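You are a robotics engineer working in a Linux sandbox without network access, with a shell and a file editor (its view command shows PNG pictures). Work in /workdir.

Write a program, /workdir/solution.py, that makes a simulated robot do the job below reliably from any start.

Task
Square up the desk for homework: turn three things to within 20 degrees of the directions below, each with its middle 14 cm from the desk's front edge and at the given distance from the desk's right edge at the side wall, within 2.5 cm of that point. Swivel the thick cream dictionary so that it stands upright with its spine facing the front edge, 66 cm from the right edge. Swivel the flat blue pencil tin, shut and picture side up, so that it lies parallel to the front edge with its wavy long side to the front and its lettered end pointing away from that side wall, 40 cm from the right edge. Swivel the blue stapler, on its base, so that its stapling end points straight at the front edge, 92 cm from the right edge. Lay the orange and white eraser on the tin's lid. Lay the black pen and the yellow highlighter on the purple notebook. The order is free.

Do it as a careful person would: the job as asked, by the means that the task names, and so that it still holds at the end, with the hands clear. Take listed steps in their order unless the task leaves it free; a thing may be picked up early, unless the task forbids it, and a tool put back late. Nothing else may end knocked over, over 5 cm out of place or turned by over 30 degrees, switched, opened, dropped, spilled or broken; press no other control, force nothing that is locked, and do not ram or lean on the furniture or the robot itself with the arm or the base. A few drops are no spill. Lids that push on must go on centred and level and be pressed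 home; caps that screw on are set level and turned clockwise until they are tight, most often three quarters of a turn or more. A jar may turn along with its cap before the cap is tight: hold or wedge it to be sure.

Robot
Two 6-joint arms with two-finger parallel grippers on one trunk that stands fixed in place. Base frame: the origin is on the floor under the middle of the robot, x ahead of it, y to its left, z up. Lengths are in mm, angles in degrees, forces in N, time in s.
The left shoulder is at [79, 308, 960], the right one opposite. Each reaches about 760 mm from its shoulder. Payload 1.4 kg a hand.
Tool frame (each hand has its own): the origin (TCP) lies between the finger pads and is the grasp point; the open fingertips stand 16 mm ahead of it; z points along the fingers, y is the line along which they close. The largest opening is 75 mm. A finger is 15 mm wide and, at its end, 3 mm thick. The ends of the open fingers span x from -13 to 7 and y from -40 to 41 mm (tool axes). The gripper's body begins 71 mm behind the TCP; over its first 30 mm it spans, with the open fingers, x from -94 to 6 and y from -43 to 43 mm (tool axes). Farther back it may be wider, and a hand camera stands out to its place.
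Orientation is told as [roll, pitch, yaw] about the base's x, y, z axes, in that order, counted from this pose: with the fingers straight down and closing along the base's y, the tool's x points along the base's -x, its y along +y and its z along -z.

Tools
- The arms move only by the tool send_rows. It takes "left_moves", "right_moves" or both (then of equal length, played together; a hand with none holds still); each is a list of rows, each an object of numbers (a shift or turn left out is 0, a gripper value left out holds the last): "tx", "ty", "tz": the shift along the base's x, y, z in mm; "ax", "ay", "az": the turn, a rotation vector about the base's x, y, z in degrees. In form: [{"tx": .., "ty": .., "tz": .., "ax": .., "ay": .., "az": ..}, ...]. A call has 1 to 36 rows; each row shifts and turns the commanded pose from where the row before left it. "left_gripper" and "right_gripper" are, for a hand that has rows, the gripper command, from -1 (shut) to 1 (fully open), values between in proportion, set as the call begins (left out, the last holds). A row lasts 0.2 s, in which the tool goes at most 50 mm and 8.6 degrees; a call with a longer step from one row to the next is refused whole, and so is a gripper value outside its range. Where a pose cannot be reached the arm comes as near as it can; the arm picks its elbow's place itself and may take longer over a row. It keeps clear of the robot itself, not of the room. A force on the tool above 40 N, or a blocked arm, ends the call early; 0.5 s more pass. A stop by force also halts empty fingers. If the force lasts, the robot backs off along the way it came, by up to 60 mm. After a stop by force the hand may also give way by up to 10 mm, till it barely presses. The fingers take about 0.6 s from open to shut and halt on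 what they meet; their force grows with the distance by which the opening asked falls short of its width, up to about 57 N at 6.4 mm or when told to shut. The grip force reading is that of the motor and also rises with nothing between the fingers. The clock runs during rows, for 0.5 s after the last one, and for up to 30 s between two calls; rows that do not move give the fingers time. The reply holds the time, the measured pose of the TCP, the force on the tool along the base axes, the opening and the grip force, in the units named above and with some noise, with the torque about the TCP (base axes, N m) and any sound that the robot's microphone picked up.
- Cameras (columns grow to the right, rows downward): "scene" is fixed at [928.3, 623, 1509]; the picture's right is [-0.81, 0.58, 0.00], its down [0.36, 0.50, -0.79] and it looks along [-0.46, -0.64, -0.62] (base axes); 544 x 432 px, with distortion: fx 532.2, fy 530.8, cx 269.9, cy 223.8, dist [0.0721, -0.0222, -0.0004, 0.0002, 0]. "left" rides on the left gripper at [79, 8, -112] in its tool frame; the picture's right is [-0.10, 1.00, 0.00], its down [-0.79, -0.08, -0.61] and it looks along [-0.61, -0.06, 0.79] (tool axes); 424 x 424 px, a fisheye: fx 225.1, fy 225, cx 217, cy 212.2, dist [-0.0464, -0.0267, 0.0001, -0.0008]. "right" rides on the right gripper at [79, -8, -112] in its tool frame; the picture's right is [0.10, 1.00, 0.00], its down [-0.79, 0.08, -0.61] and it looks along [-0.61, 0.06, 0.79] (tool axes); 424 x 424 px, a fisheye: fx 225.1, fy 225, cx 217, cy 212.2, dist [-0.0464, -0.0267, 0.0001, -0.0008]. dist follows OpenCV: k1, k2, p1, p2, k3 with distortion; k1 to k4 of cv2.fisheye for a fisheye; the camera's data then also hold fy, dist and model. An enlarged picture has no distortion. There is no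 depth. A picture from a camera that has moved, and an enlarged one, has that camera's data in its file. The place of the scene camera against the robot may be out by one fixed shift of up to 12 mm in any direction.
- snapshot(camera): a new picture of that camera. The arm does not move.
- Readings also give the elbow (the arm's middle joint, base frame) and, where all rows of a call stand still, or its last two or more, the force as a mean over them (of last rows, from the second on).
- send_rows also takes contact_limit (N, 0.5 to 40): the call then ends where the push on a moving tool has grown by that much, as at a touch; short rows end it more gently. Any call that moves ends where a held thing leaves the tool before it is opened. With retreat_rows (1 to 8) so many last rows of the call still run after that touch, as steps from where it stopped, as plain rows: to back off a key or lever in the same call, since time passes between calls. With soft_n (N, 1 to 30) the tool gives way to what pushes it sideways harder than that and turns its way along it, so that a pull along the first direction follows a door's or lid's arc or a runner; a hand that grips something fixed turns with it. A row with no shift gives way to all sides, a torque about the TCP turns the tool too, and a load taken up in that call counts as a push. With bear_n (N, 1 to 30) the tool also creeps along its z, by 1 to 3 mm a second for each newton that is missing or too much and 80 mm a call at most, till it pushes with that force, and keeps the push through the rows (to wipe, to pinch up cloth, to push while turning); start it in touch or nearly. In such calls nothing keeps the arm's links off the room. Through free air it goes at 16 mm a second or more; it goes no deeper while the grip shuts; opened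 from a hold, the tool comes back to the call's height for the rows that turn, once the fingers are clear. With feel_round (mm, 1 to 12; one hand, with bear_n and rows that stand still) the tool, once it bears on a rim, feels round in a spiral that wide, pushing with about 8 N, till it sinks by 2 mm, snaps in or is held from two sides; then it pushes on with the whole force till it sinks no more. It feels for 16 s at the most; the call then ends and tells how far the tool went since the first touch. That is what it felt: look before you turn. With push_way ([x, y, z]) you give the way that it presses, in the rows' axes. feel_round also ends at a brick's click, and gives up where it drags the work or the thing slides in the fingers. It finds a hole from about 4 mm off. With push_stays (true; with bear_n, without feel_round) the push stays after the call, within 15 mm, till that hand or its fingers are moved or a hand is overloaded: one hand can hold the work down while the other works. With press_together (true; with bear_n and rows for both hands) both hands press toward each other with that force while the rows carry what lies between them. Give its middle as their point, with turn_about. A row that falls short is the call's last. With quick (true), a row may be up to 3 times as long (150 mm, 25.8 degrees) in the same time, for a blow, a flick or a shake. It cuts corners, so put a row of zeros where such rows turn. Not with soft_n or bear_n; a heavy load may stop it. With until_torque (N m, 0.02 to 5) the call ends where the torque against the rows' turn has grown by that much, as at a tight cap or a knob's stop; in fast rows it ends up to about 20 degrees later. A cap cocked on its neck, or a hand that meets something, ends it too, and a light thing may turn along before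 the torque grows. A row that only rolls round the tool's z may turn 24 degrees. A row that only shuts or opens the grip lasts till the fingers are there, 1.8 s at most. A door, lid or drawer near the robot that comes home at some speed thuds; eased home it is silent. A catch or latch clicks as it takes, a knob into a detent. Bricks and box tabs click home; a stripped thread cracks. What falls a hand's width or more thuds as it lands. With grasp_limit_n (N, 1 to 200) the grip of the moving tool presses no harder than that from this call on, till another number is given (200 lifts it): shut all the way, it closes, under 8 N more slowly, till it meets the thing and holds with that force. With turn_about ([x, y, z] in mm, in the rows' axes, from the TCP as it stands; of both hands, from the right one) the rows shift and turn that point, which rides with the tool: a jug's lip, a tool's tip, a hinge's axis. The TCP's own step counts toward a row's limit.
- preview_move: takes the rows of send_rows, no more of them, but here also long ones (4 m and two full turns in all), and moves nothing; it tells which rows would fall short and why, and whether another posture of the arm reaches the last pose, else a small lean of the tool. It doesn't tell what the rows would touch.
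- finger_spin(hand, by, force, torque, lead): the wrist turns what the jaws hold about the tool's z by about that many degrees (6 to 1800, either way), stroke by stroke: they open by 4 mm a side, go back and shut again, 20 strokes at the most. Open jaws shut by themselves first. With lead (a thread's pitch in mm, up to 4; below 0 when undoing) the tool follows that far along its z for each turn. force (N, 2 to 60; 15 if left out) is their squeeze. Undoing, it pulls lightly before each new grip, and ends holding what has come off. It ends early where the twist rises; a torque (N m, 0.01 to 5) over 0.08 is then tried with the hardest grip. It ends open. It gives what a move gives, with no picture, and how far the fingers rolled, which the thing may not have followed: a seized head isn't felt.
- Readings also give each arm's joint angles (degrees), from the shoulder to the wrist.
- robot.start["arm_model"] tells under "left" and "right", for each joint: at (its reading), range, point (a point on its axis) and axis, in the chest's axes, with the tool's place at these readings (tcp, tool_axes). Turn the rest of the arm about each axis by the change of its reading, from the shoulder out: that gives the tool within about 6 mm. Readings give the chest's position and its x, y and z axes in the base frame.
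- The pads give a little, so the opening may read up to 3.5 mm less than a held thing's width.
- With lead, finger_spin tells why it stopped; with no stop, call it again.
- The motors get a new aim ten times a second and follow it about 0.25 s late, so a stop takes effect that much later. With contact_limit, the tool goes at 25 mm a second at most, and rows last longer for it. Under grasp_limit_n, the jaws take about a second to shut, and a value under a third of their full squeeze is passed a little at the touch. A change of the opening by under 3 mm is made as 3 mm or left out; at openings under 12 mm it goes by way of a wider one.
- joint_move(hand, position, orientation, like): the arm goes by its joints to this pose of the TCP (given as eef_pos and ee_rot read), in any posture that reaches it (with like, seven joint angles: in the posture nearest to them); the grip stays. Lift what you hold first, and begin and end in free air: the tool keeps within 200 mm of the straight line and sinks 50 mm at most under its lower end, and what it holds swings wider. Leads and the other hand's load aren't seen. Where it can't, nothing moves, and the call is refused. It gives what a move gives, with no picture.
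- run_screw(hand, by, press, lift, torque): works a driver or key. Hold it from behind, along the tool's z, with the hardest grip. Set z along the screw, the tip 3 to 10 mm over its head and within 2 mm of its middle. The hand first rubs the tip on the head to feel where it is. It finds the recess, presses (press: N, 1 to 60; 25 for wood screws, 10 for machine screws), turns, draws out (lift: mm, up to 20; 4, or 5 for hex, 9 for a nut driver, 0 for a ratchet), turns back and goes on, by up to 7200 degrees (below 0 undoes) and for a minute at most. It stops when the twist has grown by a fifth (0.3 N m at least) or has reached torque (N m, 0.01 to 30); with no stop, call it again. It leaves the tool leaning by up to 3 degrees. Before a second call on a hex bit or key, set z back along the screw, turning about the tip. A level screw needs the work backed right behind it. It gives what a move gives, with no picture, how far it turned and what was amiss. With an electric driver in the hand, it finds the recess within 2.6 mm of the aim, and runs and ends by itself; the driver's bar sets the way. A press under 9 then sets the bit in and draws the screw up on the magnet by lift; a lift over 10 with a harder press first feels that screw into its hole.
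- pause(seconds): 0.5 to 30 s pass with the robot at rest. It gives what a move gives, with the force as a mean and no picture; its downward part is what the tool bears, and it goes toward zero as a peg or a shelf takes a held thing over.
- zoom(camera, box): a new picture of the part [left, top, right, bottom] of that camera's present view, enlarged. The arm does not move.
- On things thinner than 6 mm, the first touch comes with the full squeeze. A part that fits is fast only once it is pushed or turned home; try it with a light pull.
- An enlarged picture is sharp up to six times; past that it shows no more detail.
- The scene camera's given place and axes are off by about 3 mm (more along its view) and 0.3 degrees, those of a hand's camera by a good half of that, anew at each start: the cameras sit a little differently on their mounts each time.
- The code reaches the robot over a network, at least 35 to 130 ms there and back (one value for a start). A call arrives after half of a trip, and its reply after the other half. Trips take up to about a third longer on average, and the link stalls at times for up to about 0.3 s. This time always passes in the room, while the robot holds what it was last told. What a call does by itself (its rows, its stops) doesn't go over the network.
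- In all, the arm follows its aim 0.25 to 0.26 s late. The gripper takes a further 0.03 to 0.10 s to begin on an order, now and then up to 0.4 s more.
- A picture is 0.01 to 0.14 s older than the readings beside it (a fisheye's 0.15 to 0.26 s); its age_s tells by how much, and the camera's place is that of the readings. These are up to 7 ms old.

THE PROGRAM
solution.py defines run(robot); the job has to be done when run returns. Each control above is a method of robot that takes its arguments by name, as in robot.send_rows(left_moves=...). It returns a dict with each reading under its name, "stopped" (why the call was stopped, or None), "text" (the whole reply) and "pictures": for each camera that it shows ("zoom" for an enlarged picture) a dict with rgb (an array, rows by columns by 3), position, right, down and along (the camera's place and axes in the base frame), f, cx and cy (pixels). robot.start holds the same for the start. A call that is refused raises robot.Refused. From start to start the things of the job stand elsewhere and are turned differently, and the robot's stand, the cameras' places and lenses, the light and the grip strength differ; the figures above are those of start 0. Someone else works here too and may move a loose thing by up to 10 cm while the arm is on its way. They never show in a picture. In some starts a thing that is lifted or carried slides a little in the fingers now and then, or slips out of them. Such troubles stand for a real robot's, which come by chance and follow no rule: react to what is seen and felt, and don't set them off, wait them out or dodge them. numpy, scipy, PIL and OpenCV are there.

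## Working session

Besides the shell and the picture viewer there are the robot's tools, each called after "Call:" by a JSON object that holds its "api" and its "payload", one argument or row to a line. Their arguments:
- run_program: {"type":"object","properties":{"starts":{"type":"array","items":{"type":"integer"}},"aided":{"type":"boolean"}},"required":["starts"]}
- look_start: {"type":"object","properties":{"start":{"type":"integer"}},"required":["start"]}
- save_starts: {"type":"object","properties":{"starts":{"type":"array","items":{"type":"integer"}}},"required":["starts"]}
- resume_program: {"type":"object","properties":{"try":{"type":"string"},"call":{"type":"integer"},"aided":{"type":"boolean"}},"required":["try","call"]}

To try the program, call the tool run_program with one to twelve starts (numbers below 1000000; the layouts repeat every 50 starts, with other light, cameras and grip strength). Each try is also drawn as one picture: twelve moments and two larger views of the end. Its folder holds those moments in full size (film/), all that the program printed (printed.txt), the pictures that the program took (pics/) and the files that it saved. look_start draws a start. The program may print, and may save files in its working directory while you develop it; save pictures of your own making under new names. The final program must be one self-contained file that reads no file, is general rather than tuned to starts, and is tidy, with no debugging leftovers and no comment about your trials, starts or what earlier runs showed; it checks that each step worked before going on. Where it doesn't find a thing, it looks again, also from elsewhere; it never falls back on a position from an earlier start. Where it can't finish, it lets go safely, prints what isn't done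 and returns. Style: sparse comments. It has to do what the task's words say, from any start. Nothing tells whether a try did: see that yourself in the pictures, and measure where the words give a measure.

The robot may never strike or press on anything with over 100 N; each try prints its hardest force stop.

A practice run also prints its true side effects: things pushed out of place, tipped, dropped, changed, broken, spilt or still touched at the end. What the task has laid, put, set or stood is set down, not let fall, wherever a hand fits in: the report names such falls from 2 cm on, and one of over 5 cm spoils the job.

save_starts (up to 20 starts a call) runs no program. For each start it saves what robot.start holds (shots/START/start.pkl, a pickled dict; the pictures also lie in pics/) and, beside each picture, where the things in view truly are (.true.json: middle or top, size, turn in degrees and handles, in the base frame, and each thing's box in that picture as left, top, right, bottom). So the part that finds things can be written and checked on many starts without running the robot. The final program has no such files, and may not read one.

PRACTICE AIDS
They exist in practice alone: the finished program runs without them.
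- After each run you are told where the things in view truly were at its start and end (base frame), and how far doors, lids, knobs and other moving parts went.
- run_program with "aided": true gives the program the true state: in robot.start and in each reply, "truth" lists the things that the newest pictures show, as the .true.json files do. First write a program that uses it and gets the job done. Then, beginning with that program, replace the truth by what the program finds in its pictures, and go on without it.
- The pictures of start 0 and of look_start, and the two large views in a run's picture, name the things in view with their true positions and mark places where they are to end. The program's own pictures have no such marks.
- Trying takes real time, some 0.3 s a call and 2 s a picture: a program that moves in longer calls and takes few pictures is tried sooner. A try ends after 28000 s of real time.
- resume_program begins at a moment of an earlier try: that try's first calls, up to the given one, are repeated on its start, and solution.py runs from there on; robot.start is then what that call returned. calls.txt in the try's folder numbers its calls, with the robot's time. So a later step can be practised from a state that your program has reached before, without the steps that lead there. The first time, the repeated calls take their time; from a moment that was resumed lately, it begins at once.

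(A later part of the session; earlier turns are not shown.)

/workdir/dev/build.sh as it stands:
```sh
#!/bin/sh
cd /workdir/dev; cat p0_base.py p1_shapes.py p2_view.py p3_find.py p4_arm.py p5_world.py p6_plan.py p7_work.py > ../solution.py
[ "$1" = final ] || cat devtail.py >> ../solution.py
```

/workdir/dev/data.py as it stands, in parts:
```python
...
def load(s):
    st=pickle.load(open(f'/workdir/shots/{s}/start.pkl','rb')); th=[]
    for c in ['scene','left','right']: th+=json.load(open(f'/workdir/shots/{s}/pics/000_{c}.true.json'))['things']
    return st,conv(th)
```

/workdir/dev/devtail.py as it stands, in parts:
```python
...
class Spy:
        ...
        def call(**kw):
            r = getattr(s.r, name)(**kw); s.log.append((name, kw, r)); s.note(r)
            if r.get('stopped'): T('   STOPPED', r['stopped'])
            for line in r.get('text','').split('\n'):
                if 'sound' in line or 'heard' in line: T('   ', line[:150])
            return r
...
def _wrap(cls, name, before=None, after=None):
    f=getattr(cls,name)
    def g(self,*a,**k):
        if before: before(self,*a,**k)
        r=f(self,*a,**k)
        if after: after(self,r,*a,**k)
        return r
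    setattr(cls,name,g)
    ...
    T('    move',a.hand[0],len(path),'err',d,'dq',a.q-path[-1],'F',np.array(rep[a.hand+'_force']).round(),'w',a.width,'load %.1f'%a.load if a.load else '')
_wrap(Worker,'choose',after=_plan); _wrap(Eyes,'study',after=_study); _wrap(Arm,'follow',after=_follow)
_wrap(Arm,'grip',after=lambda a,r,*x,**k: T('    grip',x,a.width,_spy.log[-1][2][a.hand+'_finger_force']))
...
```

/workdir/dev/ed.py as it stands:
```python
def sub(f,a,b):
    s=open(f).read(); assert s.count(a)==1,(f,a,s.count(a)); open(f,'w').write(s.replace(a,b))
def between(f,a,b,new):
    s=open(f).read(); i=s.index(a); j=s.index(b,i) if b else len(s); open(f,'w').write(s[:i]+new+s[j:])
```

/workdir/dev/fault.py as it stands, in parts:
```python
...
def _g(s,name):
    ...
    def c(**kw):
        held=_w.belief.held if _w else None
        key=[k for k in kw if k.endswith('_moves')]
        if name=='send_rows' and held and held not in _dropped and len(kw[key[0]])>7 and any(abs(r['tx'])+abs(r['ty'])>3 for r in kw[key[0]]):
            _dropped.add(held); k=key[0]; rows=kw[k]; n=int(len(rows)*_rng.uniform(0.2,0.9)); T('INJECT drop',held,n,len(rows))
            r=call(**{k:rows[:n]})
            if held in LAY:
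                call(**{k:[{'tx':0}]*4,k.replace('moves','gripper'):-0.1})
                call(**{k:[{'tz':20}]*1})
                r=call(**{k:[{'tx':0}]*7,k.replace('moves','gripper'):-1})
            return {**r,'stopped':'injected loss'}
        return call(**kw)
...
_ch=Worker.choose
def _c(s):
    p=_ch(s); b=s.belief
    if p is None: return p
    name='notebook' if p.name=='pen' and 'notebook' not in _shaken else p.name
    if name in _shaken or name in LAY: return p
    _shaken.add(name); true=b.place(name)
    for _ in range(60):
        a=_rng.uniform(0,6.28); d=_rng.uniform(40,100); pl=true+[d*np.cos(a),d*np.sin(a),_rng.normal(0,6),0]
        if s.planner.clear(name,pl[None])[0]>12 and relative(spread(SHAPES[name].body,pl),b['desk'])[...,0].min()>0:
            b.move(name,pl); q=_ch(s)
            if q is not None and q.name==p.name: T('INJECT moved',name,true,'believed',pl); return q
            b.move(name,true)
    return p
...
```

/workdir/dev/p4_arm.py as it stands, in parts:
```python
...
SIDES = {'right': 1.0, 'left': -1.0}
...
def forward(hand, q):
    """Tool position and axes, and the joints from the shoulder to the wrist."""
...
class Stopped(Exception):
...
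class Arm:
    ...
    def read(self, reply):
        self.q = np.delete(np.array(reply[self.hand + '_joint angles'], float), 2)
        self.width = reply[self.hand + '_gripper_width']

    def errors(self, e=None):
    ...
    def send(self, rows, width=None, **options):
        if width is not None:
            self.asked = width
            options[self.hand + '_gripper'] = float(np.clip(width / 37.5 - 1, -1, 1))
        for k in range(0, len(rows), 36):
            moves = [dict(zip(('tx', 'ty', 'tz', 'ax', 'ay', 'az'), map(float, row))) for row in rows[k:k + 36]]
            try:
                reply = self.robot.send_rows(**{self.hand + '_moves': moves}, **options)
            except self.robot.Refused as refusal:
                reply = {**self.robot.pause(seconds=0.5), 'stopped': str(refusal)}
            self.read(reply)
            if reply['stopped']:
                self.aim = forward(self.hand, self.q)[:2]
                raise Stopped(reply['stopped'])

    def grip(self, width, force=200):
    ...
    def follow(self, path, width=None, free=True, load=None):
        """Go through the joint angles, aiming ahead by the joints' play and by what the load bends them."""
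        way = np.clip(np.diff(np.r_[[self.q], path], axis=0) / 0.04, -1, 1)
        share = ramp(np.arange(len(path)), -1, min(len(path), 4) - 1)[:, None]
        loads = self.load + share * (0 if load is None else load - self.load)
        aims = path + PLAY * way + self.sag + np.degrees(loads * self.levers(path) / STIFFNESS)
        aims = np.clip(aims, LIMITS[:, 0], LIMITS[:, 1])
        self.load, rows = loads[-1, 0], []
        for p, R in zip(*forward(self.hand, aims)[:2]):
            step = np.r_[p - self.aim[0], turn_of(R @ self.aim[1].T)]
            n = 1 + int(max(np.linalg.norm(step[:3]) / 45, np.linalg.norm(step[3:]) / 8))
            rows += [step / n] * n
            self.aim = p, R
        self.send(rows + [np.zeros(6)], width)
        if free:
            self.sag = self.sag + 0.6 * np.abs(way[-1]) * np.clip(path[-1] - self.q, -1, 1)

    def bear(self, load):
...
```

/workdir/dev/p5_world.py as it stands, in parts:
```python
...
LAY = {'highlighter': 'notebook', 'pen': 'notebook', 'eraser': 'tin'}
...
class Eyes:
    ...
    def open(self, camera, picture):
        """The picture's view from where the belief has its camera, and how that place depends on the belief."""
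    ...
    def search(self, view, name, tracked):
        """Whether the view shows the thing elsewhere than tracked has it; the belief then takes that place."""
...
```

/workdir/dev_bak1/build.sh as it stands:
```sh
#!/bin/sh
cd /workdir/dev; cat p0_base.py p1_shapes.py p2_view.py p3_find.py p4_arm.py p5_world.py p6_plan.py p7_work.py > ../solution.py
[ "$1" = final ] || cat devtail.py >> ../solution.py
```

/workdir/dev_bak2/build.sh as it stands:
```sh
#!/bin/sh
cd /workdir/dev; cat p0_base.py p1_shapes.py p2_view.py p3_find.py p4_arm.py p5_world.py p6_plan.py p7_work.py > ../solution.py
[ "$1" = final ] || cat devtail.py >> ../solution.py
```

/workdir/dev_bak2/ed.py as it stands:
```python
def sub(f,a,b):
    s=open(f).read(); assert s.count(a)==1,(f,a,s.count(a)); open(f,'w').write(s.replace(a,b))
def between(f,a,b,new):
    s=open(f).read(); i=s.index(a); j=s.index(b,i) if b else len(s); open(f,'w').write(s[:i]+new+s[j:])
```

```bash
cd /workdir/dev; python3 - <<'E'
import pickle,glob
for f in sorted(glob.glob('../runs/0*/log.pkl')):
    if f<'../runs/009': continue
    log,_=pickle.load(open(f,'rb'))
    hits=[(i,v[:75]) for i,(n,kw,r) in enumerate(log) for k,v in r.items() if 'reach' in k]
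    keys={k for n,kw,r in log for k in r if not k.startswith(('left_','right_','chest')) and 'joints allow' not in k and 'reach' not in k}-{'stopped','text','t','truth','pictures','arm_model'}
    if hits or keys: print(f,len(hits),hits[:4],keys)
E
python3 - <<'E'
import pickle
log,_=pickle.load(open('/workdir/runs/013_start103/log.pkl','rb'))
for i in range(129,137):
    r=log[i][2]; print(i,r['right_eef_pos'],r['right_ee_rot'],r['right_joint angles'],r['right_torque'],r['right_force'])
E
```

```text
../runs/009_start1/log.pkl 0 [] {'2.67 times; it has an f, cx and cy of its own', '2.25 times; it has an f, cx and cy of its own', '2.24 times; it has an f, cx and cy of its own', '2.02 times; it has an f, cx and cy of its own', '2.47 times; it has an f, cx and cy of its own', 'taken', '2.44 times; it has an f, cx and cy of its own'}
../runs/009_start2/log.pkl 0 [] {'1.94 times; it has an f, cx and cy of its own', '2.38 times; it has an f, cx and cy of its own', '2.37 times; it has an f, cx and cy of its own', '1.98 times; it has an f, cx and cy of its own', '3.36 times; it has an f, cx and cy of its own', '2.08 times; it has an f, cx and cy of its own', '2.40 times; it has an f, cx and cy of its own', 'taken'}
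../runs/009_start3/log.pkl 0 [] {'3.35 times; it has an f, cx and cy of its own', '1.89 times; it has an f, cx and cy of its own', '2.31 times; it has an f, cx and cy of its own', '4.08 times; it has an f, cx and cy of its own', '2.30 times; it has an f, cx and cy of its own', '4.05 times; it has an f, cx and cy of its own', 'taken', '5.11 times; it has an f, cx and cy of its own'}
../runs/009_start4/log.pkl 0 [] {'2.13 times; it has an f, cx and cy of its own', 'stops so far', '2.51 times; it has an f, cx and cy of its own', '2.29 times; it has an f, cx and cy of its own', '2.92 times; it has an f, cx and cy of its own', 'taken', '4.17 times; it has an f, cx and cy of its own', '2.91 times; it has an f, cx and cy of its own', 'stopped in row 7 (right hand)', '3.19 times; it has an f, cx and cy of its own'}
../runs/010_start10/log.pkl 0 [] {'2.17 times; it has an f, cx and cy of its own', '1.81 times; it has an f, cx and cy of its own', '1.82 times; it has an f, cx and cy of its own', 'taken', '2.58 times; it has an f, cx and cy of its own', '3.94 times; it has an f, cx and cy of its own', '1.58 times; it has an f, cx and cy of its own'}
../runs/010_start11/log.pkl 0 [] {'2.53 times; it has an f, cx and cy of its own', '2.31 times; it has an f, cx and cy of its own', '2.30 times; it has an f, cx and cy of its own', '2.02 times; it has an f, cx and cy of its own', 'taken', '2.03 times; it has an f, cx and cy of its own', '3.33 times; it has an f, cx and cy of its own', '2.50 times; it has an f, cx and cy of its own'}
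../runs/010_start12/log.pkl 0 [] {'stops so far', '4.91 times; it has an f, cx and cy of its own', '3.21 times; it has an f, cx and cy of its own', '1.87 times; it has an f, cx and cy of its own', '2.33 times; it has an f, cx and cy of its own', 'taken', '2.34 times; it has an f, cx and cy of its own', '3.87 times; it has an f, cx and cy of its own', 'stopped in row 7 (right hand)'}
../runs/010_start5/log.pkl 0 [] {'3.46 times; it has an f, cx and cy of its own', '3.37 times; it has an f, cx and cy of its own', '2.51 times; it has an f, cx and cy of its own', '2.22 times; it has an f, cx and cy of its own', '2.23 times; it has an f, cx and cy of its own', '2.16 times; it has an f, cx and cy of its own', 'taken', '3.56 times; it has an f, cx and cy of its own', '3.33 times; it has an f, cx and cy of its own'}
../runs/010_start6/log.pkl 0 [] {'1.89 times; it has an f, cx and cy of its own', '1.90 times; it has an f, cx and cy of its own', '2.69 times; it has an f, cx and cy of its own', '2.45 times; it has an f, cx and cy of its own', '2.16 times; it has an f, cx and cy of its own', '2.61 times; it has an f, cx and cy of its own', 'taken'}
../runs/010_start7/log.pkl 0 [] {'2.29 times; it has an f, cx and cy of its own', '3.86 times; it has an f, cx and cy of its own', '2.31 times; it has an f, cx and cy of its own', '2.45 times; it has an f, cx and cy of its own', '2.02 times; it has an f, cx and cy of its own', '2.64 times; it has an f, cx and cy of its own', '2.40 times; it has an f, cx and cy of its own', 'taken', '2.43 times; it has an f, cx and cy of its own', '2.01 times; it has an f, cx and cy of its own'}
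../runs/010_start8/log.pkl 0 [] {'3.51 times; it has an f, cx and cy of its own', '2.75 times; it has an f, cx and cy of its own', '2.87 times; it has an f, cx and cy of its own', '3.06 times; it has an f, cx and cy of its own', '2.76 times; it has an f, cx and cy of its own', '2.94 times; it has an f, cx and cy of its own', 'taken', '2.88 times; it has an f, cx and cy of its own'}
../runs/010_start9/log.pkl 0 [] {'3.38 times; it has an f, cx and cy of its own', '2.72 times; it has an f, cx and cy of its own', '1.89 times; it has an f, cx and cy of its own', '2.23 times; it has an f, cx and cy of its own', '2.52 times; it has an f, cx and cy of its own', '2.24 times; it has an f, cx and cy of its own', '1.62 times; it has an f, cx and cy of its own', 'taken'}
../runs/011_start13/log.pkl 0 [] {'2.46 times; it has an f, cx and cy of its own', '2.66 times; it has an f, cx and cy of its own', '2.84 times; it has an f, cx and cy of its own', '2.23 times; it has an f, cx and cy of its own', '2.06 times; it has an f, cx and cy of its own', 'taken', '2.68 times; it has an f, cx and cy of its own'}
../runs/011_start14/log.pkl 0 [] {'2.46 times; it has an f, cx and cy of its own', '2.74 times; it has an f, cx and cy of its own', '3.61 times; it has an f, cx and cy of its own', '2.00 times; it has an f, cx and cy of its own', 'taken', '1.80 times; it has an f, cx and cy of its own'}
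../runs/011_start15/log.pkl 0 [] {'3.38 times; it has an f, cx and cy of its own', '1.98 times; it has an f, cx and cy of its own', '2.45 times; it has an f, cx and cy of its own', '2.12 times; it has an f, cx and cy of its own', '2.02 times; it has an f, cx and cy of its own', 'taken', '2.43 times; it has an f, cx and cy of its own'}
../runs/011_start16/log.pkl 1 [(93, "row 1 (row 1: the arm can't take that pose from this posture; short by 0.0 ")] {'1.88 times; it has an f, cx and cy of its own', '1.55 times; it has an f, cx and cy of its own', '1.81 times; it has an f, cx and cy of its own', '2.32 times; it has an f, cx and cy of its own', '1.77 times; it has an f, cx and cy of its own', '3.14 times; it has an f, cx and cy of its own', 'taken', '1.80 times; it has an f, cx and cy of its own', '2.07 times; it has an f, cx and cy of its own'}
../runs/011_start17/log.pkl 0 [] {'2.19 times; it has an f, cx and cy of its own', '2.26 times; it has an f, cx and cy of its own', '2.27 times; it has an f, cx and cy of its own', '1.93 times; it has an f, cx and cy of its own', 'taken', '2.81 times; it has an f, cx and cy of its own', '2.55 times; it has an f, cx and cy of its own', '2.79 times; it has an f, cx and cy of its own'}
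../runs/011_start19/log.pkl 0 [] {'3.38 times; it has an f, cx and cy of its own', '2.05 times; it has an f, cx and cy of its own', '2.33 times; it has an f, cx and cy of its own', '2.23 times; it has an f, cx and cy of its own', '2.27 times; it has an f, cx and cy of its own', 'taken'}
../runs/011_start57/log.pkl 0 [] {'2.41 times; it has an f, cx and cy of its own', '2.26 times; it has an f, cx and cy of its own', '2.64 times; it has an f, cx and cy of its own', '1.93 times; it has an f, cx and cy of its own', 'taken', '2.07 times; it has an f, cx and cy of its own'}
../runs/011_start61/log.pkl 0 [] {'2.67 times; it has an f, cx and cy of its own', '2.26 times; it has an f, cx and cy of its own', '2.00 times; it has an f, cx and cy of its own', 'taken', '3.52 times; it has an f, cx and cy of its own', '1.71 times; it has an f, cx and cy of its own'}
../runs/012_start50/log.pkl 0 [] {'3.55 times; it has an f, cx and cy of its own', '1.94 times; it has an f, cx and cy of its own', '2.71 times; it has an f, cx and cy of its own', '1.53 times; it has an f, cx and cy of its own', '2.21 times; it has an f, cx and cy of its own', '1.93 times; it has an f, cx and cy of its own', 'taken', '2.20 times; it has an f, cx and cy of its own', '1.52 times; it has an f, cx and cy of its own'}
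../runs/012_start52/log.pkl 0 [] {'2.72 times; it has an f, cx and cy of its own', '2.59 times; it has an f, cx and cy of its own', '2.74 times; it has an f, cx and cy of its own', '2.60 times; it has an f, cx and cy of its own', '2.48 times; it has an f, cx and cy of its own', 'taken', '3.56 times; it has an f, cx and cy of its own', '2.44 times; it has an f, cx and cy of its own'}
../runs/012_start53/log.pkl 0 [] {'2.65 times; it has an f, cx and cy of its own', '3.77 times; it has an f, cx and cy of its own', '2.63 times; it has an f, cx and cy of its own', '1.93 times; it has an f, cx and cy of its own', '1.85 times; it has an f, cx and cy of its own', 'taken', '2.20 times; it has an f, cx and cy of its own'}
../runs/012_start54/log.pkl 0 [] {'1.98 times; it has an f, cx and cy of its own', '2.54 times; it has an f, cx and cy of its own', '2.76 times; it has an f, cx and cy of its own', '2.26 times; it has an f, cx and cy of its own', '1.99 times; it has an f, cx and cy of its own', '2.89 times; it has an f, cx and cy of its own', '1.77 times; it has an f, cx and cy of its own', 'taken', '1.76 times; it has an f, cx and cy of its own', '3.87 times; it has an f, cx and cy of its own'}
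../runs/012_start55/log.pkl 0 [] {'3.17 times; it has an f, cx and cy of its own', '2.35 times; it has an f, cx and cy of its own', '3.82 times; it has an f, cx and cy of its own', '3.84 times; it has an f, cx and cy of its own', '4.66 times; it has an f, cx and cy of its own', 'taken', '2.34 times; it has an f, cx and cy of its own', '2.03 times; it has an f, cx and cy of its own', '3.16 times; it has an f, cx and cy of its own'}
../runs/012_start58/log.pkl 0 [] {'2.37 times; it has an f, cx and cy of its own', '2.69 times; it has an f, cx and cy of its own', '2.67 times; it has an f, cx and cy of its own', '3.61 times; it has an f, cx and cy of its own', '1.86 times; it has an f, cx and cy of its own', 'taken', '1.76 times; it has an f, cx and cy of its own'}
../runs/012_start59/log.pkl 0 [] {'2.66 times; it has an f, cx and cy of its own', '3.63 times; it has an f, cx and cy of its own', '1.97 times; it has an f, cx and cy of its own', '2.12 times; it has an f, cx and cy of its own', '1.75 times; it has an f, cx and cy of its own', 'taken'}
../runs/012_start62/log.pkl 0 [] {'4.20 times; it has an f, cx and cy of its own', '5.30 times; it has an f, cx and cy of its own', '2.25 times; it has an f, cx and cy of its own', '2.39 times; it has an f, cx and cy of its own', '1.79 times; it has an f, cx and cy of its own', 'taken', '3.27 times; it has an f, cx and cy of its own'}
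../runs/012_start66/log.pkl 0 [] {'3.03 times; it has an f, cx and cy of its own', '3.01 times; it has an f, cx and cy of its own', '1.95 times; it has an f, cx and cy of its own', '1.56 times; it has an f, cx and cy of its own', 'taken', '3.92 times; it has an f, cx and cy of its own', '2.43 times; it has an f, cx and cy of its own'}
../runs/012_start67/log.pkl 0 [] {'3.46 times; it has an f, cx and cy of its own', '2.38 times; it has an f, cx and cy of its own', '2.10 times; it has an f, cx and cy of its own', '2.08 times; it has an f, cx and cy of its own', '2.56 times; it has an f, cx and cy of its own', 'taken', '2.55 times; it has an f, cx and cy of its own'}
../runs/013_start100/log.pkl 30 [(142, 'row 15 (row 15: joint 4 at its end (1 is at the shoulder); short by 8.0 mm '), (144, 'row 1 (row 1: joint 4 at its end (1 is at the shoulder); short by 25.0 mm a'), (146, 'row 1 (row 1: joint 4 at its end (1 is at the shoulder); short by 35.0 mm a'), (151, 'row 1 (row 1: joint 4 at its end (1 is at the shoulder); short by 27.0 mm a')] {'3.49 times; it has an f, cx and cy of its own', '2.59 times; it has an f, cx and cy of its own', '2.60 times; it has an f, cx and cy of its own', '2.21 times; it has an f, cx and cy of its own', '2.57 times; it has an f, cx and cy of its own', '3.12 times; it has an f, cx and cy of its own', '1.79 times; it has an f, cx and cy of its own', '1.86 times; it has an f, cx and cy of its own', 'taken', '1.60 times; it has an f, cx and cy of its own', '3.72 times; it has an f, cx and cy of its own', '1.71 times; it has an f, cx and cy of its own'}
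../runs/013_start103/log.pkl 2 [(139, 'row 20 (row 20: joint 4 at its end (1 is at the shoulder); short by 12.0 mm'), (197, 'row 2 (row 2: joint 4 at its end (1 is at the shoulder); short by 11.0 mm a')] {'2.41 times; it has an f, cx and cy of its own', '3.49 times; it has an f, cx and cy of its own', '1.95 times; it has an f, cx and cy of its own', '2.09 times; it has an f, cx and cy of its own', '2.05 times; it has an f, cx and cy of its own', '3.82 times; it has an f, cx and cy of its own', '2.06 times; it has an f, cx and cy of its own', '2.08 times; it has an f, cx and cy of its own', '2.96 times; it has an f, cx and cy of its own', '2.56 times; it has an f, cx and cy of its own', '2.58 times; it has an f, cx and cy of its own', 'taken'}
../runs/013_start108/log.pkl 0 [] {'2.46 times; it has an f, cx and cy of its own', '3.54 times; it has an f, cx and cy of its own', '2.29 times; it has an f, cx and cy of its own', '3.07 times; it has an f, cx and cy of its own', '2.09 times; it has an f, cx and cy of its own', '2.30 times; it has an f, cx and cy of its own', '2.10 times; it has an f, cx and cy of its own', '2.45 times; it has an f, cx and cy of its own', '3.61 times; it has an f, cx and cy of its own', '2.64 times; it has an f, cx and cy of its own', 'taken', '2.62 times; it has an f, cx and cy of its own'}
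../runs/013_start112/log.pkl 27 [(102, 'row 17 (row 17: joint 4 at its end (1 is at the shoulder); short by 10.0 mm'), (111, 'row 1 (row 1: joint 4 at its end (1 is at the shoulder); short by 32.0 mm a'), (117, 'row 1 (row 1: joint 4 at its end (1 is at the shoulder); short by 33.0 mm a'), (120, 'row 1 (row 1: joint 4 at its end (1 is at the shoulder); short by 13.0 mm a')] {'1.78 times; it has an f, cx and cy of its own', '3.90 times; it has an f, cx and cy of its own', '4.96 times; it has an f, cx and cy of its own', '3.21 times; it has an f, cx and cy of its own', '3.23 times; it has an f, cx and cy of its own', '2.31 times; it has an f, cx and cy of its own', '2.32 times; it has an f, cx and cy of its own', '2.33 times; it has an f, cx and cy of its own', 'taken', '3.04 times; it has an f, cx and cy of its own', '1.72 times; it has an f, cx and cy of its own', '1.73 times; it has an f, cx and cy of its own', '3.92 times; it has an f, cx and cy of its own'}
129 [637.8, 31.1, 956.3] [10.9, -68.1, 27.5] [27.0, 47.6, 0.0, 68.2, -3.8, 78.7, -0.2] [-0.19, 0.21, -0.05] [0.6, -0.9, 1.6]
130 [638.2, 32.0, 957.7] [12.0, -69.2, 26.3] [27.1, 47.2, 0.0, 69.5, -6.0, 78.7, 0.3] [0.09, -0.05, 0.02] [-1.9, -0.4, -2.5]
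131 [559.6, 82.6, 961.7] [-19.1, -70.2, 23.3] [46.9, 45.4, 0.0, 71.6, -2.0, 131.0, 10.3] [0.0, 0.24, 0.14] [-1.6, -5.2, -4.9]
132 [540.3, 96.1, 962.4] [-26.5, -70.5, 24.3] [50.9, 48.6, 0.0, 65.7, 4.0, 140.9, 13.7] [0.0, 0.27, 0.17] [-3.6, -7.9, -5.5]
133 [540.1, 102.4, 958.1] [-46.2, -68.4, 47.7] [51.6, 48.9, 0.0, 69.3, -5.0, 139.8, 2.2] [0.25, 0.42, -0.03] [4.5, 4.7, -3.2]
134 [540.6, 98.2, 960.3] [-49.6, -67.7, 49.9] [51.6, 48.9, 0.0, 69.4, -5.2, 141.2, 1.0] [0.06, 0.08, 0.05] [4.0, 5.4, -1.8]
135 [545.2, 99.5, 1010.9] [-65.4, -62.8, 68.4] [51.7, 46.4, 0.0, 66.1, -5.3, 139.9, -11.7] [0.03, -0.01, 0.02] [0.6, -0.3, -1.6]
136 [523.2, 79.5, 1062.0] [-66.5, -61.9, 68.8] [52.4, 37.7, 0.0, 69.4, 0.4, 141.3, -12.3] [-0.05, 0.05, 0.02] [5.8, 7.1, 0.5]
```

```bash
cd /workdir/dev; awk '$1>=90 && $1<=97' ../runs/011_start16/trace.txt | sed 's/  */ /g' | cut -c1-170; python3 - <<'E'
import pickle
log,_=pickle.load(open('/workdir/runs/011_start16/log.pkl','rb'))
for i in range(92,95):
    n,kw,r=log[i]; print(i,n,{k:(len(v) if isinstance(v,list) else v) for k,v in kw.items()},r.get('right_joint angles'),r.get('left_joint angles'),[v for k,v in r.items() if 'reach' in k])
print(log[93][1])
m=log[0][2]['arm_model']['right']; print(m['range'])
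for run in ('009_start4','010_start12'):
    log,_=pickle.load(open(f'/workdir/runs/{run}/log.pkl','rb'))
    print([(i,r['stopped']) for i,(n,kw,r) in enumerate(log) if r['stopped']])
E
```

```text
90 TRUTH stapler [595. 266. 796. -50.] -> [537. 342. 796. -14.]
91 TRUTH stapler [537. 342. 796. -14.] -> [521. 366. 796. -3.]
91 move l 44 err [ 4.5 -3.2 4.8] dq [ 0.2 -0.8 0.4 -1. -1. -0.5] F [ 6. -1. 1.] w 34.0 
92 TRUTH stapler [521. 366. 796. -3.] -> [519. 368. 797. -2.]
92 move l 4 err [ 6.6 -4.2 4.5] dq [ 0.4 -0.6 0.3 -1.5 -0.9 -0.2] F [ 7. -1. 1.] w 34.0 
93 grip (75,) 74.8 0.0
94 move l 7 err [-4.1 -1.5 0.5] dq [-0.4 -2.9 5. -4.7 -1.6 -1.2] F [ 0. 0. -3.] w 74.8 
95 move l 3 err [-3.7 -1.8 -1.4] dq [-0.4 -2.6 4.4 -4. -1.7 -1.2] F [ 1. -0. -1.] w 74.8 
96 look left des:0.84/65 boo:0.94/104 not:0.79/6 tin:0.93/9 sta*:0.84/55 [521.6 370.2 -1.7 0. ] dz 129.1
96 PLAN book left lean 85 tip [-12. 0. 175.] skew 0.0 cost 8.7 [611.2 101.2 45.9 0. ] -> [513.1 110.3 -0. 0. ]
97 move l 29 err [ -0.5 -3. -13.9] dq [ 0.7 -9.2 28.1 -49.4 2.2 -32.5] F [-3. 3. -0.] w 74.8 
92 send_rows {'left_moves': 5} [28.4, 10.3, 0.0, 88.7, 80.1, 90.5, 28.4] [-10.4, 34.6, 0.0, 100.5, 21.9, 85.2, -10.7] []
93 send_rows {'left_moves': 4, 'grasp_limit_n': 200, 'left_gripper': 1.0} [28.4, 10.3, 0.0, 88.7, 80.1, 90.5, 28.4] [-10.3, 34.6, 0.0, 100.4, 21.9, 85.1, -10.7] ["row 1 (row 1: the arm can't take that pose from this posture; short by 0.0 mm and 4.0 degrees)"]
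94 send_rows {'left_moves': 8} [28.4, 10.3, 0.0, 88.7, 80.1, 90.5, 28.4] [-10.7, 25.9, 0.0, 99.1, 29.3, 83.5, -11.9] []
{'left_moves': [{'tx': 0.0, 'ty': 0.0, 'tz': 0.0, 'ax': 0.0, 'ay': 0.0, 'az': 0.0}, {'tx': 0.0, 'ty': 0.0, 'tz': 0.0, 'ax': 0.0, 'ay': 0.0, 'az': 0.0}, {'tx': 0.0, 'ty': 0.0, 'tz': 0.0, 'ax': 0.0, 'ay': 0.0, 'az': 0.0}, {'tx': 0.0, 'ty': 0.0, 'tz': 0.0, 'ax': 0.0, 'ay': 0.0, 'az': 0.0}], 'grasp_limit_n': 200, 'left_gripper': 1.0}
[[-148.0, 173.0], [-88.0, 118.0], [0.0, 0.0], [2.0, 175.0], [-88.0, 88.0], [2.0, 178.0], [-118.0, 118.0]]
[(74, 'stopped in row 7 (right hand): the arm was blocked; the commanded pose is now the measured one')]
[(71, 'stopped in row 7 (right hand): the arm was blocked; the commanded pose is now the measured one')]
```

```bash
cd /workdir/dev; sh build.sh; cat > t28.py <<'E'
from rp import *
import glob
np.set_printoptions(suppress=True,precision=1,linewidth=200)
N={'eraser':'eraser','pen':'pen','highlighter':'highlighter','book':'book','blue pencil tin':'tin','stapler':'stapler'}
for f in sorted(glob.glob('../runs/0*/log.pkl')):
    if f<'../runs/'+sys.argv[1] or '013_' in f: continue
    log,views=pickle.load(open(f,'rb')); hand=None; out=[]
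    for i,(n,kw,r) in enumerate(log):
        for h in SIDES:
            if kw.get(h+'_gripper')==-1: hand=h; rel=[]; name=None
            elif h==hand and h+'_gripper' in kw:
                rel=np.array(rel); hand=None
                if len(rel)>1 and name in LAY: out.append(f'{name[:3]} {np.abs(rel-rel[0]).max(0)}' if np.abs(rel-rel[0]).max()>4 else '.')
        if hand and r.get('truth') and hand+'_joint angles' in r:
            p,R,_=forward(hand,np.delete(np.array(r[hand+'_joint angles']),2))
            T={N[t['name']]:np.array(t['centre']) for t in r['truth'] if t['name'] in N}
            if name is None: name=min(T,key=lambda k:np.linalg.norm(T[k]-p))
            if name in T: rel.append((T[name]-p)@R)
    print(f[8:-8],*out)
E
OMP_NUM_THREADS=1 python3 t28.py 009
```

```text
009_start1 . . era [4.9 4.  1.7]
009_start2 . pen [6.1 2.5 5.9] era [3.8 4.3 0.6]
009_start3 hig [5.4 1.  1.6] era [2.9 4.3 1.8] . .
009_start4 hig [2.9 4.7 3.3] . . era [2.8 5.  3.6] .
010_start10 . . . .
010_start11 hig [8.  2.6 2.9] pen [1.1 4.9 2. ] era [21.9 15.4 65.2] era [4.4 6.2 2.3]
010_start12 hig [0.6 5.9 2.4] pen [1.6 8.4 6.8] .
010_start5 hig [2.7 1.6 7.5] era [7.4 3.8 6.1] pen [1.1 2.9 6.9]
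010_start6 . . era [1.1 6.6 2.9]
010_start7 hig [4.9 2.5 0.9] . era [4.8 6.6 1.8]
010_start8 hig [1.8 2.1 6.7] pen [7.1 2.6 5.1] era [ 7.9 12.4  2.1]
010_start9 . . .
011_start13 hig [7.7 3.6 1.4] . era [12.9 16.   5.6]
011_start14 . . era [2.5 7.5 1.7]
011_start15 hig [0.7 1.3 5.2] . era [ 6.8 14.6  0.8]
011_start16 hig [9.1 3.9 2.3] pen [0.9 5.2 2.4] era [ 4.2 19.1  2.3]
011_start17 . . .
011_start19 hig [2.1 5.  2.2] pen [2.1 7.1 2.8] era [4.7 4.6 3.5]
011_start57 hig [6.5 4.1 2.9] . era [3.2 5.4 2.8]
011_start61 hig [7.1 3.2 3.9] pen [1.6 4.7 1.5] era [3.  6.1 1.3]
012_start50 . pen [1.1 5.1 1.3] era [1.8 5.5 2.9]
012_start52 . pen [5.7 2.9 3.4] .
012_start53 . era [5.9 4.7 5.2] . .
012_start54 . . . era [2.6 4.1 3.6] .
012_start55 . era [5.3 1.  1.4] .
012_start58 hig [4.3 2.8 3.6] pen [7.2 3.2 4. ] era [3.6 4.6 2.3]
012_start59 . . .
012_start62 hig [1.5 5.  1.7] pen [0.4 7.  5.2] era [2.3 2.  4.3] .
012_start66 hig [9.5 2.5 1.4] pen [0.9 6.  3. ] era [ 5.4 19.7  3.5]
012_start67 . . .
```

```bash
cd /workdir; grep -n "PLAN eraser" runs/010_start11/trace.txt | head -3; awk '/PLAN eraser/{c++} c>=1' runs/010_start11/trace.txt | head -36 | sed 's/  */ /g' | cut -c1-170; cat runs/010_start11/printed.txt
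```

```text
72:56 PLAN eraser right lean 40 tip [-3.  0.  0.] skew 0.0 cost 1.7 [350.3   4.8  73.5   0. ] -> [ 473.9 -190.5   90.    25. ]
84:67 PLAN eraser right lean 5 tip [-3.  0.  0.] skew 0.0 cost 0.7 [348.2   3.1  73.6   0. ] -> [ 473.8 -189.    89.9   25. ]
56 PLAN eraser right lean 40 tip [-3. 0. 0.] skew 0.0 cost 1.7 [350.3 4.8 73.5 0. ] -> [ 473.9 -190.5 90. 25. ]
57 move r 25 err [ 0.2 -0.5 0.7] dq [-0. -0.4 0.5 -0.6 0.1 -0.2] F [ 4. 2. -0.] w 40.9 
58 look right des:0.40/46 boo:0.75/132 tin:0.97/21 sta:0.91/22 era*:1.00/24 [349. 2.3 73.5 0. ] dz 82.7
59 move r 4 err [ 0.5 -0. 0.6] dq [ 0. -0.1 -0.1 0.2 0.1 -0.4] F [-3. -3. 2.] w 40.9 
60 look right des:0.05/34 boo:0.81/110 tin:0.97/15 sta:0.95/26 era*:0.97/28 [347.9 2.5 73.6 0. ] dz 37.5
61 move r 1 err [-0.1 0.7 -0. ] dq [-0.1 0.1 -0.1 -0. -0.3 0.2] F [-2. -2. 1.] w 40.9 
62 move r 4 err [ 0.7 -1.2 11.3] dq [-0.2 -2.3 -0.1 2.1 0.1 0. ] F [-5. -4. 15.] w 40.9 
63 look right des:0.04/30 boo:0.83/94 tin:0.94/14 sta:0.89/26 era:0.98/27 dz 19.1
64 grip (0, 15) 40.7 13.8
65 move r 2 err [0.9 0.4 0.7] dq [-0. -0. -0.2 0.1 0.1 -0. ] F [-0. -2. -2.] w 26.0 
66 move r 3 err [ 0. -2.3 -0.9] dq [-0.4 -0.1 0.4 -0.1 -0.3 -0.3] F [0. 2. 0.] w 0.0 
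67 look right des:0.27/54 boo:0.85/133 tin:0.99/21 era*:0.99/24 [348.2 3.1 73.6 0. ] dz 80.4
67 PLAN eraser right lean 5 tip [-3. 0. 0.] skew 0.0 cost 0.7 [348.2 3.1 73.6 0. ] -> [ 473.8 -189. 89.9 25. ]
68 move r 12 err [0.2 0.5 1.4] dq [ 0.1 -0.1 -0.2 0.1 0.3 0.2] F [-3. -4. -1.] w 41.6 
69 look right des:0.38/64 boo:0.84/111 tin:0.99/36 era*:0.95/28 [348.6 2.7 73.7 0. ] dz 86.1
70 move r 4 err [0.8 1.3 0.8] dq [ 0. -0.4 0.4 -0.7 -0. -0.2] F [-3. -4. 1.] w 41.6 
71 look right des:0.41/41 boo:0.85/96 tin:0.99/22 era*:0.94/38 [349. 2.7 73.7 0. ] dz 40.0
72 move r 1 err [-0.5 -0.5 -0.6] dq [-0. 0.3 -0.4 0.5 -0. -0.1] F [-4. -4. 1.] w 41.6 
73 move r 4 err [-0.6 -0.4 8.7] dq [ 0.1 -0.9 -0.6 1.7 0.2 0. ] F [4. 5. 6.] w 41.4 
74 look right des:0.28/35 boo:0.85/83 tin:0.99/19 era:0.93/41 dz 19.5
75 grip (0, 15) 21.6 14.4
76 TRUTH eraser [340. -5. 786. 74.] -> [339. -7. 820. 74.]
76 move r 4 err [-1. -0.7 -2. ] dq [ 0. 0.3 0.1 0.1 -0.1 -0. ] F [-0. 1. -2.] w 21.6 
77 TRUTH eraser [339. -7. 820. 74.] -> [ 466. -197. 823. 90.]
78 move r 36 err [ 0.2 0.7 -1. ] dq [ 0.1 0.3 -0.3 0.2 0. 0.1] F [-6. -2. 0.] w 21.6 
79 look right des:0.85/51 boo:0.60/12 tin*:0.97/113 [ 472.7 -190.7 -90.3 0. ] dz 54.7
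80 TRUTH eraser [ 466. -197. 823. 90.] -> [ 466. -197. 811. 90.]
80 move r 4 err [-0.3 0.7 5.9] dq [ 0.1 -0.5 -0.6 1.1 -0.1 -0. ] F [1. 1. 6.] w 21.6 
81 TRUTH tin [ 464. -198. 791. -90.] -> [ 462. -198. 791. -90.]
81 TRUTH eraser [ 466. -197. 811. 90.] -> [ 464. -197. 811. 90.]
81 grip (41,) 41.4 0.1
82 move r 3 err [-0.3 -0.1 -1.7] dq [ 0. 0.4 -0.3 0.3 0. 0. ] F [ 0. 0. -2.] w 41.6 
83 move r 3 err [-1.1 0.1 -1.8] dq [ 0.1 0.3 -0.1 0.3 -0. -0. ] F [ 5. 1. -0.] w 41.6 
84 look right des:0.80/49 boo:0.83/24 tin:0.97/108 era*:0.98/32 [ 473.2 -188.6 90.2 25. ] dz 108.2
84 PLAN book right lean 40 tip [ 0. 0. 175.] skew 0.0 cost 1.0 [513.4 9.4 45.3 0. ] -> [470.3 68.3 -0.1 0. ]
85 move r 15 err [1.4 0.1 2.5] dq [-0. -0.4 0.4 -0.8 0.1 0.1] F [-5. -3. -3.] w 74.6 
Interrupted: the fingers did not close on it
Done.
calls 125 pics 40 cpu 27
```

```bash
cd /workdir/dev; python3 - <<'E'
from ed import *
sub('p4_arm.py','''        self.width = reply[self.hand + '_gripper_width']
''','''        self.width, self.reply = reply[self.hand + '_gripper_width'], reply

    def anchor(self):
        """Set the commanded pose, from which rows count, to the measured one."""
        position, orientation, like = (self.reply[self.hand + key] for key in ('_eef_pos', '_ee_rot', '_joint angles'))
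        self.aim = forward(self.hand, self.q)[:2]
        with suppress(self.robot.Refused):
            self.read(self.robot.joint_move(hand=self.hand, position=position, orientation=orientation, like=like))
''')
sub('p4_arm.py','''            if reply['stopped']:
                self.aim = forward(self.hand, self.q)[:2]
                raise Stopped(reply['stopped'])
''','''            if reply['stopped'] or 'out of reach' in reply['text']:
                self.anchor()
                raise Stopped(reply['stopped'] or 'a pose was out of reach')
''')
sub('p4_arm.py','''        if free:
            self.sag = self.sag + 0.6 * np.abs(way[-1]) * np.clip(path[-1] - self.q, -1, 1)
''','''        if free and np.abs(path[-1] - self.q).max() > 3.5:
            self.anchor()
        elif free:
            self.sag = np.clip(self.sag + 0.6 * np.abs(way[-1]) * np.clip(path[-1] - self.q, -1, 1), -1.5, 1.5)
''')
E
python3 - <<'E'
import glob,re
import numpy as np
# joint errors of moves that end before a look at hover / above (free moves)
rows=[]
for f in sorted(glob.glob('/workdir/runs/01[012]*/trace.txt')):
    L=open(f).read().split('\n'); hold=False; since=0
    for i,l in enumerate(L):
        if 'PLAN' in l: since=0; 
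        if ' look ' in l and '*' in l and 'scene' not in l: since+=1
        m=re.search(r'move (\w) (\d+) err \[(.*?)\] dq \[(.*?)\]',l)
        if m and since<2:
            dq=np.array(m.group(4).split(),float); rows.append((np.abs(dq).max(),f[14:-10],l[:120]))
rows.sort(reverse=True); print(len(rows)); [print(r) for r in rows[:14]]
E
```

```text
424
(np.float64(49.4), '011_start16', '97     move l 29 err [ -0.5  -3.  -13.9] dq [  0.7  -9.2  28.1 -49.4   2.2 -32.5] F [-3.  3. -0.] w 74.8 ')
(np.float64(3.6), '011_start16', '122     move l 20 err [-10.3  -0.3   4. ] dq [ 0.6 -0.4 -0.1  2.4  0.   3.6] F [-3.  1. -2.] w 74.8 ')
(np.float64(2.7), '011_start16', '127     move l 1 err [-5.9  0.5  1.6] dq [ 0.2 -0.3  0.2  1.3  0.1  2.7] F [ 0. -1.  2.] w 74.8 ')
(np.float64(2.1), '012_start59', '45     move r 4 err [-0.6 -0.2  4.2] dq [ 0.   0.5 -2.1  1.8  0.   0.1] F [0. 0. 1.] w 74.9 ')
(np.float64(2.1), '010_start5', '43     move r 2 err [-1.3 -1.8  5.8] dq [-0.2 -1.8  2.1 -1.2 -0.  -0.1] F [-6. -1. -0.] w 75.0 ')
(np.float64(1.9), '010_start10', '118     move r 14 err [5.8 1.4 1.3] dq [ 0.1  0.8 -1.9  0.2  0.2  0.3] F [-12.  -4.  -2.] w 75.1 ')
(np.float64(1.8), '011_start14', '100     move l 4 err [-2.3 -0.2 -0.2] dq [-0.1 -0.9  1.8 -0.8 -0.1 -0. ] F [-7. -3. -1.] w 75.1 ')
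(np.float64(1.8), '010_start6', '98     move l 4 err [-1.2  1.2  0.7] dq [-0.2 -1.   1.8 -1.1 -0.3 -0.5] F [-8. -4. -1.] w 74.9 ')
(np.float64(1.8), '010_start5', '61     move r 5 err [-1.1 -2.4 -1.5] dq [-0.2 -0.8  1.8 -0.9 -0.  -0.2] F [-6. -2. -1.] w 75.0 ')
(np.float64(1.8), '010_start5', '59     move r 25 err [-2.1 -2.   2.8] dq [ 0.  -1.3  1.8 -1.   0.4 -0. ] F [-5. -4. -2.] w 75.0 ')
(np.float64(1.7), '010_start5', '45     move r 5 err [ 0.6 -0.4  2.1] dq [-0.  -1.1  1.7 -1.3  0.1 -0.1] F [-8. -3.  0.] w 75.0 ')
(np.float64(1.6), '011_start61', '75     move r 14 err [3.4 1.7 1. ] dq [ 0.   1.  -1.6  0.6  0.2  0.1] F [-4. -4. -3.] w 74.9 ')
(np.float64(1.5), '010_start9', '44     move r 4 err [-1.6 -1.2  3. ] dq [-0.1 -1.1  1.5 -0.5 -0.2 -0.1] F [-4. -1.  1.] w 74.9 ')
(np.float64(1.5), '010_start5', '84     move l 4 err [0.7 1.4 2.3] dq [-0.1 -1.   1.5 -1.3  0.  -0. ] F [-5.  0.  1.] w 75.0 ')
```

```bash
cd /workdir/dev; awk '$1>=96 && $1<=124' ../runs/011_start16/trace.txt | sed 's/  */ /g' | cut -c1-150;  python3 - <<'E'
import pickle
log,_=pickle.load(open('/workdir/runs/011_start16/log.pkl','rb'))
for i in (95,97,99,100):
    n,kw,r=log[i]; print(i,n,r.get('left_joint angles'),r.get('left_eef_pos'),r.get('left_ee_rot'),r['t'])
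E
```

```text
96 look left des:0.84/65 boo:0.94/104 not:0.79/6 tin:0.93/9 sta*:0.84/55 [521.6 370.2 -1.7 0. ] dz 129.1
96 PLAN book left lean 85 tip [-12. 0. 175.] skew 0.0 cost 8.7 [611.2 101.2 45.9 0. ] -> [513.1 110.3 -0. 0. ]
97 move l 29 err [ -0.5 -3. -13.9] dq [ 0.7 -9.2 28.1 -49.4 2.2 -32.5] F [-3. 3. -0.] w 74.8 
98 GONE {'book'}
98 look left boo*:0.33/102 [611.2 101.2 45.9 0. ] dz 258.0
99 look scene des:1.00/58 boo*:0.86/211 not:0.82/19 tin:0.97/89 sta:0.91/36 era:0.83/26 [610. 99.9 45. 0. ] 
99 look left boo*:0.90/98 [609.8 99.1 45. 0. ] dz 262.3
100 move l 4 err [ 0.3 3.4 -4.9] dq [ 0. -3.4 13.7 -28.6 1.1 -20. ] F [-5. 6. -1.] w 74.8 
101 look left boo*:0.89/84 [610.4 101. 45.1 0. ] dz 221.3
102 move l 1 err [ 1.8 -0.1 -10.1] dq [ 0.1 -2.1 11.3 -23.9 0.6 -16. ] F [-1. 2. -0.] w 74.8 
103 move l 1 err [ 2.7 0.2 -15. ] dq [ 0. -1.4 10.6 -22.4 0.5 -15. ] F [-5. 6. -0.] w 74.8 
104 move l 1 err [ 3.8 -1.3 -17.1] dq [ 0. -1.2 10.5 -22.3 0. -14.5] F [-4. 4. 0.] w 74.8 
105 move l 2 err [ 5.7 -4.3 -20.3] dq [ 0.1 0.5 8. -21.3 -0.2 -14. ] F [-0. 0. 0.] w 74.8 
106 move l 2 err [ 5. -3.5 -16.9] dq [ 0.1 1. 6.5 -20.3 0. -14. ] F [-3. 2. 1.] w 74.8 
107 look left boo:0.86/79 sta:0.61/20 dz 158.1
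108 TRUTH book [610. 99. 887. 45.] -> [612. 97. 888. 45.]
108 grip (0, 200) 52.1 59.4
109 move l 4 err [ 2.5 -0.6 1. ] dq [ 0.2 2.1 3.7 -25.3 1.7 -19.8] F [-6. 3. 2.] w 51.8 load 2.8
110 TRUTH book [613. 96. 888. 45.] -> [599. 93. 888. 31.]
111 TRUTH book [599. 93. 888. 31.] -> [530. 92. 888. 2.]
112 TRUTH book [530. 92. 888. 2.] -> [521. 93. 888. -2.]
112 move l 77 err [ 13.6 -12. -16.2] dq [-0.4 6.4 -2.5 -4.9 -2. -0.7] F [ 4. -4. -8.] w 51.8 load 5.5
113 TRUTH book [521. 93. 888. -2.] -> [505. 99. 889. -2.]
113 move l 14 err [ 11.9 -17.4 -15.9] dq [-0. 6.7 -2.2 -5.6 -2.9 -0.2] F [ 5. -2. -9.] w 51.8 load 5.5
114 TRUTH book [505. 99. 889. -2.] -> [503. 103. 889. -2.]
114 move l 11 err [ 11.2 -18.5 -15.9] dq [ 0.1 6.7 -1.9 -6. -3.2 0.2] F [ 4. -3. -9.] w 51.8 load 5.5
115 TRUTH book [503. 103. 889. -2.] -> [503. 106. 890. -1.]
115 move l 10 err [ 11.9 -18.8 -14.8] dq [ 0.1 6.4 -2.2 -5.3 -3.3 -0.4] F [ 4. -4. -8.] w 51.8 load 5.5
116 TRUTH book [503. 106. 890. -1.] -> [515. 100. 887. -1.]
116 move l 4 err [ 9.8 -8.1 -5.7] dq [ 0.1 4.6 -2. -4.7 -0.4 -1.7] F [-6. 2. 6.] w 51.8 
117 grip (75,) 74.8 0.0
118 move l 8 err [ 8.1 -10. -18.5] dq [-0.1 4.8 -0.7 -3.9 -1.6 0.2] F [-0. 0. -1.] w 74.8 
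119 move l 4 err [ 6.6 -9.4 -12.9] dq [-0. 3.4 -0.1 -3. -1.5 -0.1] F [ 2. -1. -3.] w 74.8 
120 look left boo*:0.23/63 [513.2 111.4 -0.2 0. ] dz 259.5
121 look scene des:0.99/129 boo*:0.89/175 not:0.79/24 tin:0.94/90 sta:0.85/64 era:0.84/22 [514.2 102.3 -1.5 0. ] 
121 PLAN none []
122 move l 20 err [-10.3 -0.3 4. ] dq [ 0.6 -0.4 -0.1 2.4 0. 3.6] F [-3. 1. -2.] w 74.8 
123 look scene des:0.99/79 not:0.91/150 tin*:0.94/121 hig*:0.92/58 pen*:0.70/55 era*:0.79/29 [ 553.6 -383.8 89.2 13. ] 
124 look scene des:0.98/85 boo*:0.85/218 not:0.88/113 tin*:0.95/104 hig*:0.95/49 pen*:0.74/47 era*:0.80/25 [ 553.7 -383.7 89.1 13. ] 
95 send_rows [-10.7, 17.2, 0.0, 100.9, 36.6, 83.4, -11.9] [461.0, 365.1, 914.2] [-0.9, -26.1, -2.5] 178.1
97 send_rows [40.3, 40.8, 0.0, 70.5, 7.0, 175.7, 24.8] [559.8, 91.3, 1042.5] [59.1, -86.1, -13.3] 185.5Traceback (most recent call last):
  File "<stdin>", line 4, in <module>
KeyError: 't'
```

```bash
cd /workdir/dev; python3 - <<'E'
from ed import *
sub('fault.py',"call(**{k:[{'tx':0}]*4,k.replace('moves','gripper'):-0.1})","call(**{k:[{'tx':0}]*4,k.replace('moves','gripper'):0.1})")
sub('fault.py',"    p=_ch(s); b=s.belief\n","    p=_ch(s); b=s.belief\n    if p is not None and p.name=='book' and np.abs(p.arm.q-p.arm.home).max()>3: return p\n")
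sub('devtail.py',"_wrap(Worker,'choose',after=_plan);","_wrap(Arm,'anchor',after=lambda a,r: T('  STOPPED anchor',a.hand,a.reply[a.hand+'_eef_pos'],a.aim[0],a.reply[a.hand+'_force'])); _wrap(Worker,'choose',after=_plan);")
E
sh build.sh; cat fault.py >> ../solution.py
```

```text
(no output)
```

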